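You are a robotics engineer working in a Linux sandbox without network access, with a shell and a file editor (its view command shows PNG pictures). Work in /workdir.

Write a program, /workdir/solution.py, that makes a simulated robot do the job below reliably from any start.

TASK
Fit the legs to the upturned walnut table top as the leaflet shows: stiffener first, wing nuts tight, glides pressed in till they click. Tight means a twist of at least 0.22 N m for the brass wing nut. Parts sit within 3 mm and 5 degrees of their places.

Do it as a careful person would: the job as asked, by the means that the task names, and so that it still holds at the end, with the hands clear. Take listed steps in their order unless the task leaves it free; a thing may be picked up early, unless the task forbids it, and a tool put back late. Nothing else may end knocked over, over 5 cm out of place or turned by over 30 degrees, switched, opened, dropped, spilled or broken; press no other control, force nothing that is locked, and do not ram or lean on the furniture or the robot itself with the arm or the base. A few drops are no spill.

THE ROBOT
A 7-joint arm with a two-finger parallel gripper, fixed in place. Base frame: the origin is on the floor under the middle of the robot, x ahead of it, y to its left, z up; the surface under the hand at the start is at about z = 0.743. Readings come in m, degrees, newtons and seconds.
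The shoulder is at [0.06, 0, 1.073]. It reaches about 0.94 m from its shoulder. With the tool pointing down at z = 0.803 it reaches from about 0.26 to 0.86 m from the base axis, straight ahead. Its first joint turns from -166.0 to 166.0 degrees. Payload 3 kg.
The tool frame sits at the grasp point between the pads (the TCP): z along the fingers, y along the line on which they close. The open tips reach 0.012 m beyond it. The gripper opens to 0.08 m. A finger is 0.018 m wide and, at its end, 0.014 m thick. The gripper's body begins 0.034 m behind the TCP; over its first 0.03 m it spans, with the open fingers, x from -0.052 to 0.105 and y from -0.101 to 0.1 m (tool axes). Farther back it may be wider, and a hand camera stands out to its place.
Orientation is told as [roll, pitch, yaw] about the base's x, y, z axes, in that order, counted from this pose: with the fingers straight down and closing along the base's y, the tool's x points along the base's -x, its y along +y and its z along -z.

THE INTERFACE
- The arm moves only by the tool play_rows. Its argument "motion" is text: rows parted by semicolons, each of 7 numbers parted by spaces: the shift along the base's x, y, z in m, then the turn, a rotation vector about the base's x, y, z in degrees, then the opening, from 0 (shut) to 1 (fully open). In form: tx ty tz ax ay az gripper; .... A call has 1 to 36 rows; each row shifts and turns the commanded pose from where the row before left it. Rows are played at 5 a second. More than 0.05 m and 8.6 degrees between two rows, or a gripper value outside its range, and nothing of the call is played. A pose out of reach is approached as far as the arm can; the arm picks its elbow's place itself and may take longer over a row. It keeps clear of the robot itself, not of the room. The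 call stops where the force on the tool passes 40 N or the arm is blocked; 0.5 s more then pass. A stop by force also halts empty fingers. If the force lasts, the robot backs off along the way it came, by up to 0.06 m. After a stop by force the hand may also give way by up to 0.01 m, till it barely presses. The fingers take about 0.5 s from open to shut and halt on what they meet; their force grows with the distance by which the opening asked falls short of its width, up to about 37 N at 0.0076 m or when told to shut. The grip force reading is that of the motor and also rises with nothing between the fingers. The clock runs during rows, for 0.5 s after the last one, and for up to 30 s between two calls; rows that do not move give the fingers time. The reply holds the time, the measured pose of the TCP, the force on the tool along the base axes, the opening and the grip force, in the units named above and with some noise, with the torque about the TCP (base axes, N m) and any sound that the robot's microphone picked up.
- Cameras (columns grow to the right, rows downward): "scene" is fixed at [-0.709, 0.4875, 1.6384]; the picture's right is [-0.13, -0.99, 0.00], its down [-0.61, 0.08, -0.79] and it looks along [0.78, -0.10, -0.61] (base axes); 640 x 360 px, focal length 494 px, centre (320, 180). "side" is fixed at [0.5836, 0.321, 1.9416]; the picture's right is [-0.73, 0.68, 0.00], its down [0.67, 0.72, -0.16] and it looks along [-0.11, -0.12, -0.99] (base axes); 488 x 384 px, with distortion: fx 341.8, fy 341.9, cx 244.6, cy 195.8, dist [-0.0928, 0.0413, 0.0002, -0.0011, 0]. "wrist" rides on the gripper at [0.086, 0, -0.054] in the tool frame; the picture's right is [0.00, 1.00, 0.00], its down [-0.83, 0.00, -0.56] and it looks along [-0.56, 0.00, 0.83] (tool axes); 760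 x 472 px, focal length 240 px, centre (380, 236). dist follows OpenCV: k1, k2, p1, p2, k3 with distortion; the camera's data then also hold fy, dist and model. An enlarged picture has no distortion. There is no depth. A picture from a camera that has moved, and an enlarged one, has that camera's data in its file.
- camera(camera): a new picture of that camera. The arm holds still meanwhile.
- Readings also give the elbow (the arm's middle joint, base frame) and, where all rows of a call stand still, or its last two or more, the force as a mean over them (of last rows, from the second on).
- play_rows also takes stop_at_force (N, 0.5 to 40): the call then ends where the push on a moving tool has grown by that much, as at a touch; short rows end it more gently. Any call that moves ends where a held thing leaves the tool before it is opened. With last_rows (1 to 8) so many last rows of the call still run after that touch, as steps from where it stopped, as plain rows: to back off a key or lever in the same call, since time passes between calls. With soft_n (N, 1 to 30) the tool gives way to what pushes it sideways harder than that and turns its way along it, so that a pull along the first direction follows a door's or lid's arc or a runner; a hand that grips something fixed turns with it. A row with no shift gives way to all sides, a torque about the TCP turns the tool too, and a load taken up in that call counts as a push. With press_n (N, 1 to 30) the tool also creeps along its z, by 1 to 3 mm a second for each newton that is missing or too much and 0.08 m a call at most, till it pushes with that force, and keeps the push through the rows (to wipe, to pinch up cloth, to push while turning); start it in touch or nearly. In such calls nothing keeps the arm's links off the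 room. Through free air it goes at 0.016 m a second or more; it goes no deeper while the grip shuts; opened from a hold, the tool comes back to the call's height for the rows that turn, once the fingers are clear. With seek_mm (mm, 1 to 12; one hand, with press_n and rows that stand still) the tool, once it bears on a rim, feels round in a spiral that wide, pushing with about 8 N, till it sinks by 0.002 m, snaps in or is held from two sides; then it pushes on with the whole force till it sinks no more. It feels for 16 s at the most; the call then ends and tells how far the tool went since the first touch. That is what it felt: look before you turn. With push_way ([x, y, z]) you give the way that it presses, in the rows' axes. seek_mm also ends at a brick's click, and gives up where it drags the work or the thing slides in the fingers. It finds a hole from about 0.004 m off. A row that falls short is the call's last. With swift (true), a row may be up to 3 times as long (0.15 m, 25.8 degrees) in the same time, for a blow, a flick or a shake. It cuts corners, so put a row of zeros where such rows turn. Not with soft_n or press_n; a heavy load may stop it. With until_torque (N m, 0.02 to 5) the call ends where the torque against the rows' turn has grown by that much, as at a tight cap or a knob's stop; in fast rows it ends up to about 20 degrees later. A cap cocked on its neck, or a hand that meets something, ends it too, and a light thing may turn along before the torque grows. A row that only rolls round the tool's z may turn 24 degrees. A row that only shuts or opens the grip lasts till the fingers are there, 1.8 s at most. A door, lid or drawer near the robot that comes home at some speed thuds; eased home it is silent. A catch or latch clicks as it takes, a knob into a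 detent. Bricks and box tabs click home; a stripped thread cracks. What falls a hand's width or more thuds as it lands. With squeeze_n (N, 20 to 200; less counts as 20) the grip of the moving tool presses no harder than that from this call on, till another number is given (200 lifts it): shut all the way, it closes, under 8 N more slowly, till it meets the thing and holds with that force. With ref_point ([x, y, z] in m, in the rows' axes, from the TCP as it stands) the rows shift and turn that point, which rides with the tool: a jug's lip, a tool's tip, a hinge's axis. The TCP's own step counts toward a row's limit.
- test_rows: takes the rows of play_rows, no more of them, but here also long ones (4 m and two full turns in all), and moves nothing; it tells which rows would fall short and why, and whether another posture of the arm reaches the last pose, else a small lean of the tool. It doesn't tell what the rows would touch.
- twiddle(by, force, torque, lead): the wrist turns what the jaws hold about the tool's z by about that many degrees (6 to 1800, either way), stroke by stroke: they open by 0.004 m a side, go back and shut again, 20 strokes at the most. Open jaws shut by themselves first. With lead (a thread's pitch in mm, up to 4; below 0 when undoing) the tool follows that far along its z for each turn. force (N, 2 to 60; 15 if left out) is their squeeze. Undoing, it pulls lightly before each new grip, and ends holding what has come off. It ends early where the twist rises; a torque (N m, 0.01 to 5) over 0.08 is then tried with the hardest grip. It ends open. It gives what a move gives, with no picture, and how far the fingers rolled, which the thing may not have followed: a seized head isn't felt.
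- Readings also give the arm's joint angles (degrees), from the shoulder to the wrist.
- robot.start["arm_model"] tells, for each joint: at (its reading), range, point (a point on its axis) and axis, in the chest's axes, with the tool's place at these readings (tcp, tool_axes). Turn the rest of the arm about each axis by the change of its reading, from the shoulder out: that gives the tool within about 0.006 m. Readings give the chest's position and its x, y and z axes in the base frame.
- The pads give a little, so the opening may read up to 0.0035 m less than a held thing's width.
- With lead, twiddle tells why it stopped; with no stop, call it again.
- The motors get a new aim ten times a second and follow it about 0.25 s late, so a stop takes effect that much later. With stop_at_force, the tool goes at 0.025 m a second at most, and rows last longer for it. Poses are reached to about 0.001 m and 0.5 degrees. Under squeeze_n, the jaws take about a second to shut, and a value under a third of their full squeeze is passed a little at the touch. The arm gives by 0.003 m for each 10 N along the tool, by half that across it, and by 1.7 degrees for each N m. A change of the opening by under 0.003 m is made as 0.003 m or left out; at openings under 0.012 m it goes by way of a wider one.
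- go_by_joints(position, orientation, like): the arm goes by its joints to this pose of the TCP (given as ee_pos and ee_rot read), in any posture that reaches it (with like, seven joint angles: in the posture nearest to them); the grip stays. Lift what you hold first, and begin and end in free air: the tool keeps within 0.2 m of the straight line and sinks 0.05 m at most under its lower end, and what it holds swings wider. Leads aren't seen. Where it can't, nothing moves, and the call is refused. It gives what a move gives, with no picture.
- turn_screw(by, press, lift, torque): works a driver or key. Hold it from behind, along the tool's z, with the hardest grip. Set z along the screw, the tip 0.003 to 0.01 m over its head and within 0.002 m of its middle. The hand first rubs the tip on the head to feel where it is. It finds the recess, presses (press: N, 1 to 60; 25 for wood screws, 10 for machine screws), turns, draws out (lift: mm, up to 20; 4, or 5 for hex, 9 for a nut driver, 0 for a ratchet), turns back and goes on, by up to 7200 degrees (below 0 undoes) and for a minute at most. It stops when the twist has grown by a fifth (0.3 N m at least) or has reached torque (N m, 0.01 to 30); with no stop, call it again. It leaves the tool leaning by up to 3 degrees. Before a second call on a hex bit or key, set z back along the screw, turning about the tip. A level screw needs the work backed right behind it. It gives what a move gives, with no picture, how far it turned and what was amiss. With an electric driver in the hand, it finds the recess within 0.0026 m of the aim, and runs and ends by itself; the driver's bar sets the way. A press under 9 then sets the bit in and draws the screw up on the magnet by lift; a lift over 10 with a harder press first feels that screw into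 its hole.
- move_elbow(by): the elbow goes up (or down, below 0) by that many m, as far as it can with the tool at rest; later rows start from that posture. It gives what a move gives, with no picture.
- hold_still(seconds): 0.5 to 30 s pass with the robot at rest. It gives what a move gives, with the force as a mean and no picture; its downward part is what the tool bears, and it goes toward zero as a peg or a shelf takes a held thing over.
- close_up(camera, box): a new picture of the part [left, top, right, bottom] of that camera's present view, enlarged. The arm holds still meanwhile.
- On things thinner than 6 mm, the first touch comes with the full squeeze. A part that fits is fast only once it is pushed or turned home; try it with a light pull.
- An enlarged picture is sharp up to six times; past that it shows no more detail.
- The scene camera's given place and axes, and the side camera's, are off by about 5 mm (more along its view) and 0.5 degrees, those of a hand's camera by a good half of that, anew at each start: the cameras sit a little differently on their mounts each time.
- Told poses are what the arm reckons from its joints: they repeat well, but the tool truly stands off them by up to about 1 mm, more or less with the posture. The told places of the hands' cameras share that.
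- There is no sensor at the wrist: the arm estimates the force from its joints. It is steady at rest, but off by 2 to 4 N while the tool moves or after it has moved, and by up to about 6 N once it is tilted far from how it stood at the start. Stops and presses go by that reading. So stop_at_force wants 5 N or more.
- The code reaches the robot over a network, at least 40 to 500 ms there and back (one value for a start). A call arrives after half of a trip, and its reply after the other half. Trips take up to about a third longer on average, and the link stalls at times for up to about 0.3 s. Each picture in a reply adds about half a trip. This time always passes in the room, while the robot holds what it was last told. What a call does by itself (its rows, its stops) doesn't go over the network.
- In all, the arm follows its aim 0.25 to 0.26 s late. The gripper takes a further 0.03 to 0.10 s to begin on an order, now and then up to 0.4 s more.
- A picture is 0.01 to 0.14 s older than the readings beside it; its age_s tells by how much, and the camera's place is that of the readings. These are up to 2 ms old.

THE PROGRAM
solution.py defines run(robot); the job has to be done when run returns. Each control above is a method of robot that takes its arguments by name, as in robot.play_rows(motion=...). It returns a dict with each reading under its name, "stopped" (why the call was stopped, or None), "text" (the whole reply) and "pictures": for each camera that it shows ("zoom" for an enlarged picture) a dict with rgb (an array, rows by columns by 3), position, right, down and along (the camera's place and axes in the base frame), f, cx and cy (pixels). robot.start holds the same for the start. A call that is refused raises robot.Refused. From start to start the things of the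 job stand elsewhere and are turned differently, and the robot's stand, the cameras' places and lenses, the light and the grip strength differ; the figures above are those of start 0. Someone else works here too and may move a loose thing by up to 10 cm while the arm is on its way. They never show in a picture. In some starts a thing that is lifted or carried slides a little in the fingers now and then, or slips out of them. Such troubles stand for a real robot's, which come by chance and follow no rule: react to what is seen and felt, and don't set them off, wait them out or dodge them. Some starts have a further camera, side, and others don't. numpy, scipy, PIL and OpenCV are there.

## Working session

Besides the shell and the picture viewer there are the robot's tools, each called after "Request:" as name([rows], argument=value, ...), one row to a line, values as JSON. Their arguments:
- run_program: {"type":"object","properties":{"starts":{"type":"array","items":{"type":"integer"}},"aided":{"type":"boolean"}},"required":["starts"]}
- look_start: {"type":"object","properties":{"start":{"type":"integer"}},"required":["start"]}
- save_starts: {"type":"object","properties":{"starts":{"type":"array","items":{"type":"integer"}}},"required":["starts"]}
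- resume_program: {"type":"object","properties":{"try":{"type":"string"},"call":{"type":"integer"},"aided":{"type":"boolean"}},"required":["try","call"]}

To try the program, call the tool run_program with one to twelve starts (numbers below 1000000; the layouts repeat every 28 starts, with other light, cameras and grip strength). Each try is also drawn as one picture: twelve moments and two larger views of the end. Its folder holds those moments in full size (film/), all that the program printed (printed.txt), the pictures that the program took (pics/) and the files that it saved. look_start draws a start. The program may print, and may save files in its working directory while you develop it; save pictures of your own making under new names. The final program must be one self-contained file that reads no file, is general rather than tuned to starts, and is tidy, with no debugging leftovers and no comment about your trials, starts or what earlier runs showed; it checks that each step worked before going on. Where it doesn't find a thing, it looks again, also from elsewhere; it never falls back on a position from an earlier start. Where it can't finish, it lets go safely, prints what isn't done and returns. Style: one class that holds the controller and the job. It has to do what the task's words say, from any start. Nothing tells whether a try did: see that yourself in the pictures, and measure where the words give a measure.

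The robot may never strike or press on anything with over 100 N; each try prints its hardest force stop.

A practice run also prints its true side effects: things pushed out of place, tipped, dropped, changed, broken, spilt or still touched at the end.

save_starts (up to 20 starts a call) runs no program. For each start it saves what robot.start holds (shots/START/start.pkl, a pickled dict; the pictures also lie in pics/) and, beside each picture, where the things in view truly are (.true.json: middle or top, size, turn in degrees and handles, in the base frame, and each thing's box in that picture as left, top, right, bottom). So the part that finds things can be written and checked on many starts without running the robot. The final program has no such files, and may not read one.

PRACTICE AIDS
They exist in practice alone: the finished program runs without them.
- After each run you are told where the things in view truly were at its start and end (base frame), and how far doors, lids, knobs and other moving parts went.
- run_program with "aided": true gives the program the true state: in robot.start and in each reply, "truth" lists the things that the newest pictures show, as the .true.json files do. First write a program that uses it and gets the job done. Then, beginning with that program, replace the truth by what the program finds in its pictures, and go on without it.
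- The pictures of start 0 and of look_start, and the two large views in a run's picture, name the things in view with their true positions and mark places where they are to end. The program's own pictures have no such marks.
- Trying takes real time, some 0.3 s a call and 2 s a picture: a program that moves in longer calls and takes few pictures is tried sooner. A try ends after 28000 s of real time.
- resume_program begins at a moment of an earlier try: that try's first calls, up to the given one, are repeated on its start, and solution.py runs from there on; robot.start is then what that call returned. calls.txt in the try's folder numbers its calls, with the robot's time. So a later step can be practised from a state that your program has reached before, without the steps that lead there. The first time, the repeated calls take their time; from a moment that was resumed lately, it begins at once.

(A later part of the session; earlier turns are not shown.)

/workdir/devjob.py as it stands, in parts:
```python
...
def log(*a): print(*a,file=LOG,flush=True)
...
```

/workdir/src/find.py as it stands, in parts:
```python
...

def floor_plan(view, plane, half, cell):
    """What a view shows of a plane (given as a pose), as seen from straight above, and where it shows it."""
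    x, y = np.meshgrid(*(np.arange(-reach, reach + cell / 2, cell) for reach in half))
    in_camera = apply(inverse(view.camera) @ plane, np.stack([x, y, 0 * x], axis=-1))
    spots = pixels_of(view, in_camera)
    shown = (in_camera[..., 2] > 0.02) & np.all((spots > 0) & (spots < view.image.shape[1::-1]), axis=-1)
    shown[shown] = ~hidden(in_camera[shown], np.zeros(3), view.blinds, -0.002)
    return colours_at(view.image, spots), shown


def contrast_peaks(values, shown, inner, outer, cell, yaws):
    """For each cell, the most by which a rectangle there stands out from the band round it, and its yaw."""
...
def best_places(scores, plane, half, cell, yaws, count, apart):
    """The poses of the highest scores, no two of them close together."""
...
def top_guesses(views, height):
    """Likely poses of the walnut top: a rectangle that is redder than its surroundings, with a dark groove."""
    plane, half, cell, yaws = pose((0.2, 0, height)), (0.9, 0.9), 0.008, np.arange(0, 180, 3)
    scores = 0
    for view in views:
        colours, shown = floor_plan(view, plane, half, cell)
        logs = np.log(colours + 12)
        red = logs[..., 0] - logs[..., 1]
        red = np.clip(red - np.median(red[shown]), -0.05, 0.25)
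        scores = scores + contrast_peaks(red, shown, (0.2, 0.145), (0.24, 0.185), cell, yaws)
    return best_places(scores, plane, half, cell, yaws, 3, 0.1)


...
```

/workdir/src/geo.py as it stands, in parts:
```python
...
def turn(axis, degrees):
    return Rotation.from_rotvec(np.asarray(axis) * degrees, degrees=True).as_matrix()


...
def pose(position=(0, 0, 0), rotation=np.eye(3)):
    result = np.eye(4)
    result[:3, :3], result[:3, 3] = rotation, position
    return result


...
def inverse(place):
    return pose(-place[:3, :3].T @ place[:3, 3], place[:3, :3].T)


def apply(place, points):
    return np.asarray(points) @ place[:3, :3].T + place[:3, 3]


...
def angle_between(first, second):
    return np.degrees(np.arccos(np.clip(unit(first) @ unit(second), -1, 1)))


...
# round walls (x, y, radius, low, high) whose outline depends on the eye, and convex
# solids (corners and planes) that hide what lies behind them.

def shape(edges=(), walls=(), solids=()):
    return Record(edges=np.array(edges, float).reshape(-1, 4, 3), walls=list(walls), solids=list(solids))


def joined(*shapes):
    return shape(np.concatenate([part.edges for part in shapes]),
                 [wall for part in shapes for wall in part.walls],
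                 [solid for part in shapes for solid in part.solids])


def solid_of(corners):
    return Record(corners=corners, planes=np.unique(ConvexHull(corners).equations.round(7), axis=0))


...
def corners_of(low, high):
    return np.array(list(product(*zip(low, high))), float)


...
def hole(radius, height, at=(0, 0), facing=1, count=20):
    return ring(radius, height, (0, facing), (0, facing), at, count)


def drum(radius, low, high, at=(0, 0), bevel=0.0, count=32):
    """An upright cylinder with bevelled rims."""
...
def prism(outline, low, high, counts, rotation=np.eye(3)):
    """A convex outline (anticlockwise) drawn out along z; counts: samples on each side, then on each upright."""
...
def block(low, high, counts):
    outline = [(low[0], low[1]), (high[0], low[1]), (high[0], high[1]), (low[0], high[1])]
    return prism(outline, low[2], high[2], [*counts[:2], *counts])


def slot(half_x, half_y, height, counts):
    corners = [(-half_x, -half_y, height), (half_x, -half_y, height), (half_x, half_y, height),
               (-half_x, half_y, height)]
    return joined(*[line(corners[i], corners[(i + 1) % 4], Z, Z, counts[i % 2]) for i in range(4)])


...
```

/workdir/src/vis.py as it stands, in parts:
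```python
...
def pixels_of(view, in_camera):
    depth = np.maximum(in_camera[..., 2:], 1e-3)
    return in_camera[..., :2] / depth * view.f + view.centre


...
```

View /tmp/a.png

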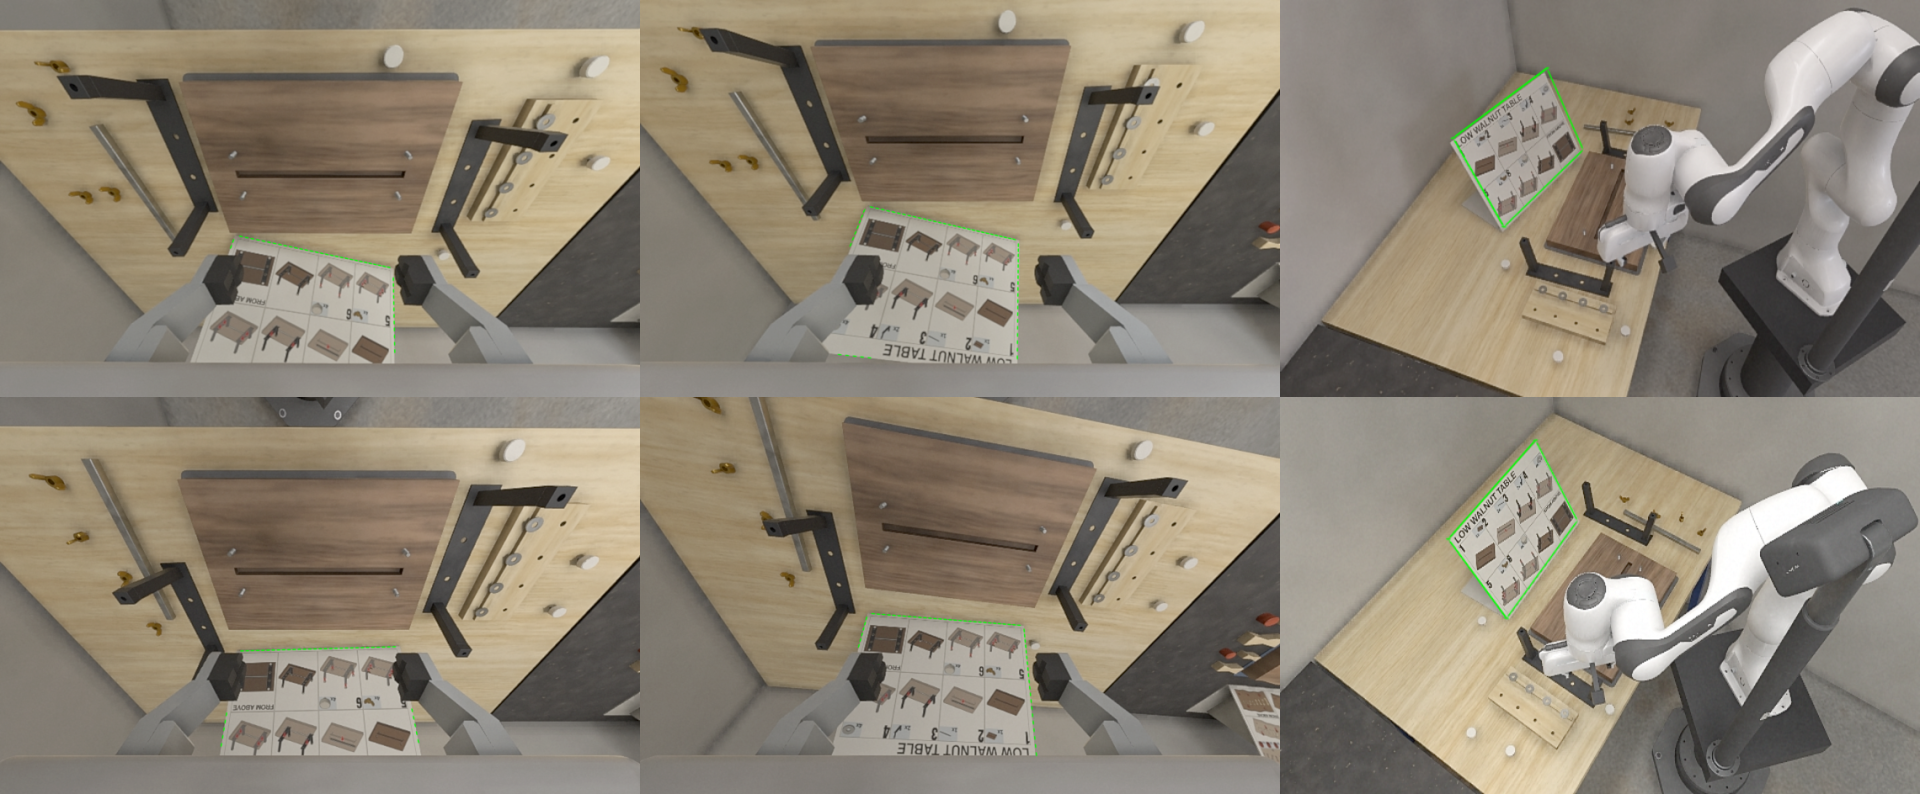

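```bash
cd /workdir && cp -r src /tmp/src_ctx2 && cat > src/parts.py <<'E'
# ---------------------------------------------------------------- the parts (m, each in its own axes)

STUDS = [np.array([x, y, 0.0]) for x in (-0.145, 0.145) for y in (-0.04, 0.04)]
STUD_HEIGHT, TOP_HEIGHT, RIDGE_HEIGHT = 0.020, 0.031, 0.026
PLATE, LEG_HEIGHT, LEG_SPAN = 0.004, 0.120, 0.126
WING = [(0.006, 0.0018), (0.0135, 0.0042), (0.0194, 0.013), (0.0177, 0.0198), (0.0119, 0.0202), (0.0061, 0.0099)]


def top_shape():
    """The walnut top, counted from its upper face, with the groove, the studs and the rim of its mat."""
    pieces = [slot(0.1522, 0.0076, 0, (60, 6)), slot(0.2, 0.1448, 0, (40, 30))]
    for stud in STUDS:
        shank = drum(0.0039, 0, STUD_HEIGHT - 0.001, stud[:2])
        pieces.append(shape(hole(0.003, STUD_HEIGHT, stud[:2]).edges, shank.walls, shank.solids))
    for side in (-1, 1):
        pieces += [shape(solids=[box((-0.21, side * 0.145, -TOP_HEIGHT), (0.21, side * 0.156, -0.028))]),
                   shape(solids=[box((side * 0.2, -0.156, -TOP_HEIGHT), (side * 0.211, 0.156, -0.028))])]
    return joined(*pieces, shape(solids=[box((-0.2, -0.145, -0.028), (0.2, 0.145, -0.001), bears=True)]))


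def holder_shape():
    model = joined(block((-0.052, -0.12, 0), (0.052, 0.12, 0.018), (14, 30, 2)),
                   block((0.0235, -0.115, 0.018), (0.0325, 0.115, RIDGE_HEIGHT), (2, 24, 1)),
                   *[hole(0.004, 0.018, (-0.028, y)) for y in (-0.09, -0.03, 0.03, 0.09)])
    for solid in model.solids:
        solid.bears = True
    return model


def frame_shape():
    pieces = [block((-0.024, -0.137, 0), (0.024, 0.137, PLATE), (6, 30, 1))]
    slant = [(0.0973, PLATE), (0.1187, PLATE), (LEG_SPAN + 0.0107, 0.108), (LEG_SPAN - 0.0107, 0.108)]
    for side in (-1, 1):
        middle = np.array([0, side * LEG_SPAN, 0])
        pieces += [prism(slant, -0.0107, 0.0107, [3, 14, 3, 14, 3], turn(Z, 90 * side) @ turn(X, 90)),
                   block(middle + (-0.0107, -0.0107, 0.108), middle + (0.0107, 0.0107, LEG_HEIGHT), (8, 8, 2)),
                   hole(0.004, LEG_HEIGHT, middle[:2]), hole(0.005, PLATE, (0, side * 0.04))]
    return joined(*pieces)


SHAPES = {
    "top": top_shape(),
    "holder": holder_shape(),
    "leaflet": joined(prism([(-0.21, 0.006), (0.21, 0.006), (0.21, 0.303), (-0.21, 0.303)], -0.002, 0,
                            [30, 20, 30, 20, 1], turn(X, 60)), shape(solids=[box((-0.21, 0, 0), (0.21, 0.15, 0.005))])),
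    "stiffener": block((-0.15, -0.007, 0), (0.15, 0.007, 0.014), (40, 6, 6)),
    "frame": frame_shape(),
    "washer": joined(drum(0.012, 0, 0.002), hole(0.0043, 0.002), hole(0.0043, 0, facing=-1)),
    "nut": joined(drum(0.008, 0, 0.010), hole(0.0043, 0.010), hole(0.0043, 0, facing=-1),
                  *[prism(WING, -0.0018, 0.0018, [4] * 6 + [1], turn(Z, yaw) @ turn(X, 90)) for yaw in (0, 180)]),
    "glide": joined(drum(0.013, 0.010, 0.021, bevel=0.0012), drum(0.0037, 0, 0.0112, bevel=0.001, count=16)),
}
CORNERS = {kind: np.vstack([solid.corners for solid in model.solids]) for kind, model in SHAPES.items()}
COUNTS = {"frame": 2, "stiffener": 1, "glide": 4, "nut": 4, "washer": 4}

# The attitudes in which a part can lie on a flat surface, upright first, each with the turn after which it repeats.
RESTS = {
    "stiffener": [(np.eye(3), 180)],
    "frame": [(np.eye(3), 180)],
    "washer": [(np.eye(3), 1)],
    "nut": [(np.eye(3), 180), (turn(X, 180), 180), (turn(X, 121), 360),
            *((turn(Y, roll) @ turn(X, 90), 360) for roll in (-19, 0, 19))],
    "glide": [(np.eye(3), 1), (turn(X, 180), 1), (turn(X, 90), 360), (turn(X, 48), 360)],
}


def resting(kind, rotation, middle, height):
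    """The pose of a part that lies on a surface of this height, its middle over this point."""
    corners = CORNERS[kind] @ rotation.T
    centre = (corners.min(axis=0) + corners.max(axis=0)) / 2
    return pose((*(middle - centre)[:2], height - corners[:, 2].min()), rotation)


def middle_of(thing):
    return apply(thing.place, CORNERS[thing.kind]).mean(axis=0)


def tilt_of(place):
    return angle_between(place[:3, 2], Z)


def finger_solids(width):
    """Both fingers in the tool's axes, a little enlarged but for their gripping faces."""
    pad = corners_of((-0.0098, 0.0, -0.0085), (0.0098, 0.0155, 0.013))
    shank = np.vstack([corners_of((-0.0105, 0.006, -0.006), (0.0105, 0.017, -0.005)),
                       corners_of((-0.012, 0.012, -0.046), (0.012, 0.036, -0.030))])
    return [(piece + (0, width / 2, 0)) * (1, side, 1) for piece in (pad, shank) for side in (-1, 1)]


def hand_solids(width):
    """All of the hand that the wrist camera sees."""
    return [*map(solid_of, finger_solids(width)), box((-0.022, -0.102, -0.05), (0.022, 0.102, -0.034))]


E
python3 - <<'E'
s=open('/workdir/src/geo.py').read()
s=s.replace('''def solid_of(corners):
    return Record(corners=corners, planes=np.unique(ConvexHull(corners).equations.round(7), axis=0))
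''','''def solid_of(corners, bears=False):
    return Record(corners=corners, planes=np.unique(ConvexHull(corners).equations.round(7), axis=0), bears=bears)


def box(low, high, bears=False):
    return solid_of(corners_of(low, high), bears)


def placed(place, solids):
    return [Record(corners=apply(place, solid.corners), planes=solid.planes @ inverse(place), bears=solid.bears)
            for solid in solids]
''')
s=s.replace("# solids (corners and planes) that hide what lies behind them.","# solids (corners, planes and whether parts may lie on them) that hide what is behind them.")
open('/workdir/src/geo.py','w').write(s)

s=open('/workdir/src/find.py').read()
s+='''

def colour_clue(kind, colours, walnut):
    """How well each colour suits that kind of thing, from 0 to 1, judged against the walnut's colour."""
    logs = np.log(colours + 12) - walnut
    blue, bright = logs[..., 2] - logs[..., 0], logs[..., 1]
    if kind == "nut":
        return np.clip((-0.1 - blue) / 0.2, 0, 1)
    if kind == "holder":
        return np.clip((0.2 - abs(blue - 0.05)) / 0.08, 0, 1)
    lit = {"frame": -bright, "stiffener": bright + 0.5, "glide": bright}.get(kind, bright + 0.3)
    return np.clip((blue - 0.14) / 0.12, 0, 1) * np.clip(lit / 0.2, 0, 1)


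def blobs_of(kind, view, plane, walnut, count):
    """Spots of the bench that have the colour and about the outline of that kind of part, as poses on the plane."""
    half, cell, yaws, inner, outer, apart = (0.66, 0.32), 0.002, [0], (0.009, 0.009), (0.026, 0.026), 0.022
    if kind in ("stiffener", "frame"):
        cell, yaws, apart = 0.004, np.arange(0, 180, 3), 0.1
        inner, outer = ((0.148, 0.006), (0.17, 0.022)) if kind == "stiffener" else ((0.022, 0.135), (0.04, 0.155))
    colours, shown = floor_plan(view, plane, half, cell, [solid for solid in view.blinds if not solid.bears])
    scores = contrast_peaks(colour_clue(kind, colours, walnut), shown, inner, outer, cell, yaws)
    return [place for place, score in best_places(scores, plane, half, cell, yaws, count, apart) if score > 0.22]


def silhouette(view, solids):
    mask = np.zeros(view.image.shape[:2], np.uint8)
    for solid in solids:
        if solid.corners[:, 2].min() > 0.005:
            cv2.fillConvexPoly(mask, cv2.convexHull(pixels_of(view, solid.corners).round().astype(np.int32)), 1)
    return mask


def colour_match(view, kind, place, walnut):
    """How well the thing's outline, at this pose, agrees with the patch of its colour in the picture."""
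    inside = silhouette(view, placed(inverse(view.camera) @ place, SHAPES[kind].solids))
    band = int(0.006 * view.f / np.linalg.norm(place[:3, 3] - view.camera[:3, 3])) + 1
    covered = silhouette(view, [solid for solid in view.blinds if not solid.bears])
    judged = cv2.dilate(inside, np.ones((2 * band + 1,) * 2, np.uint8)) > covered
    clue, inside = colour_clue(kind, view.image[judged], walnut), inside[judged]
    return float((clue * inside).sum() / (np.maximum(clue, inside).sum() + 1))
'''
s=s.replace("def floor_plan(view, plane, half, cell):","def floor_plan(view, plane, half, cell, blinds):")
s=s.replace("np.zeros(3), view.blinds, -0.002)","np.zeros(3), blinds, -0.003)")
s=s.replace("colours, shown = floor_plan(view, plane, half, cell)\n","colours, shown = floor_plan(view, plane, half, cell, view.blinds)\n")
open('/workdir/src/find.py','w').write(s)
E
grep -n "def hidden" -A14 src/geo.py
```

```text
182:def hidden(points, eye, solids, skin=0.0002):
183-    """Which points have one of the solids between them and the eye."""
184-    rays = eye - points
185-    result = np.zeros(len(points), bool)
186-    for solid in solids:
187-        outside = points @ solid.planes[:, :3].T + solid.planes[:, 3] + skin
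188-        rate = rays @ solid.planes[:, :3].T
189-        crossing = -outside / np.where(np.abs(rate) < 1e-12, 1e-12, rate)
190-        enter = np.where(rate <= -1e-12, crossing, 0).max(axis=1)
191-        leave = np.where(rate > -1e-12, crossing, 1).min(axis=1)
192-        result |= np.minimum(leave, 1) > np.maximum(enter, 0)
193-    return result
194-
195-
```

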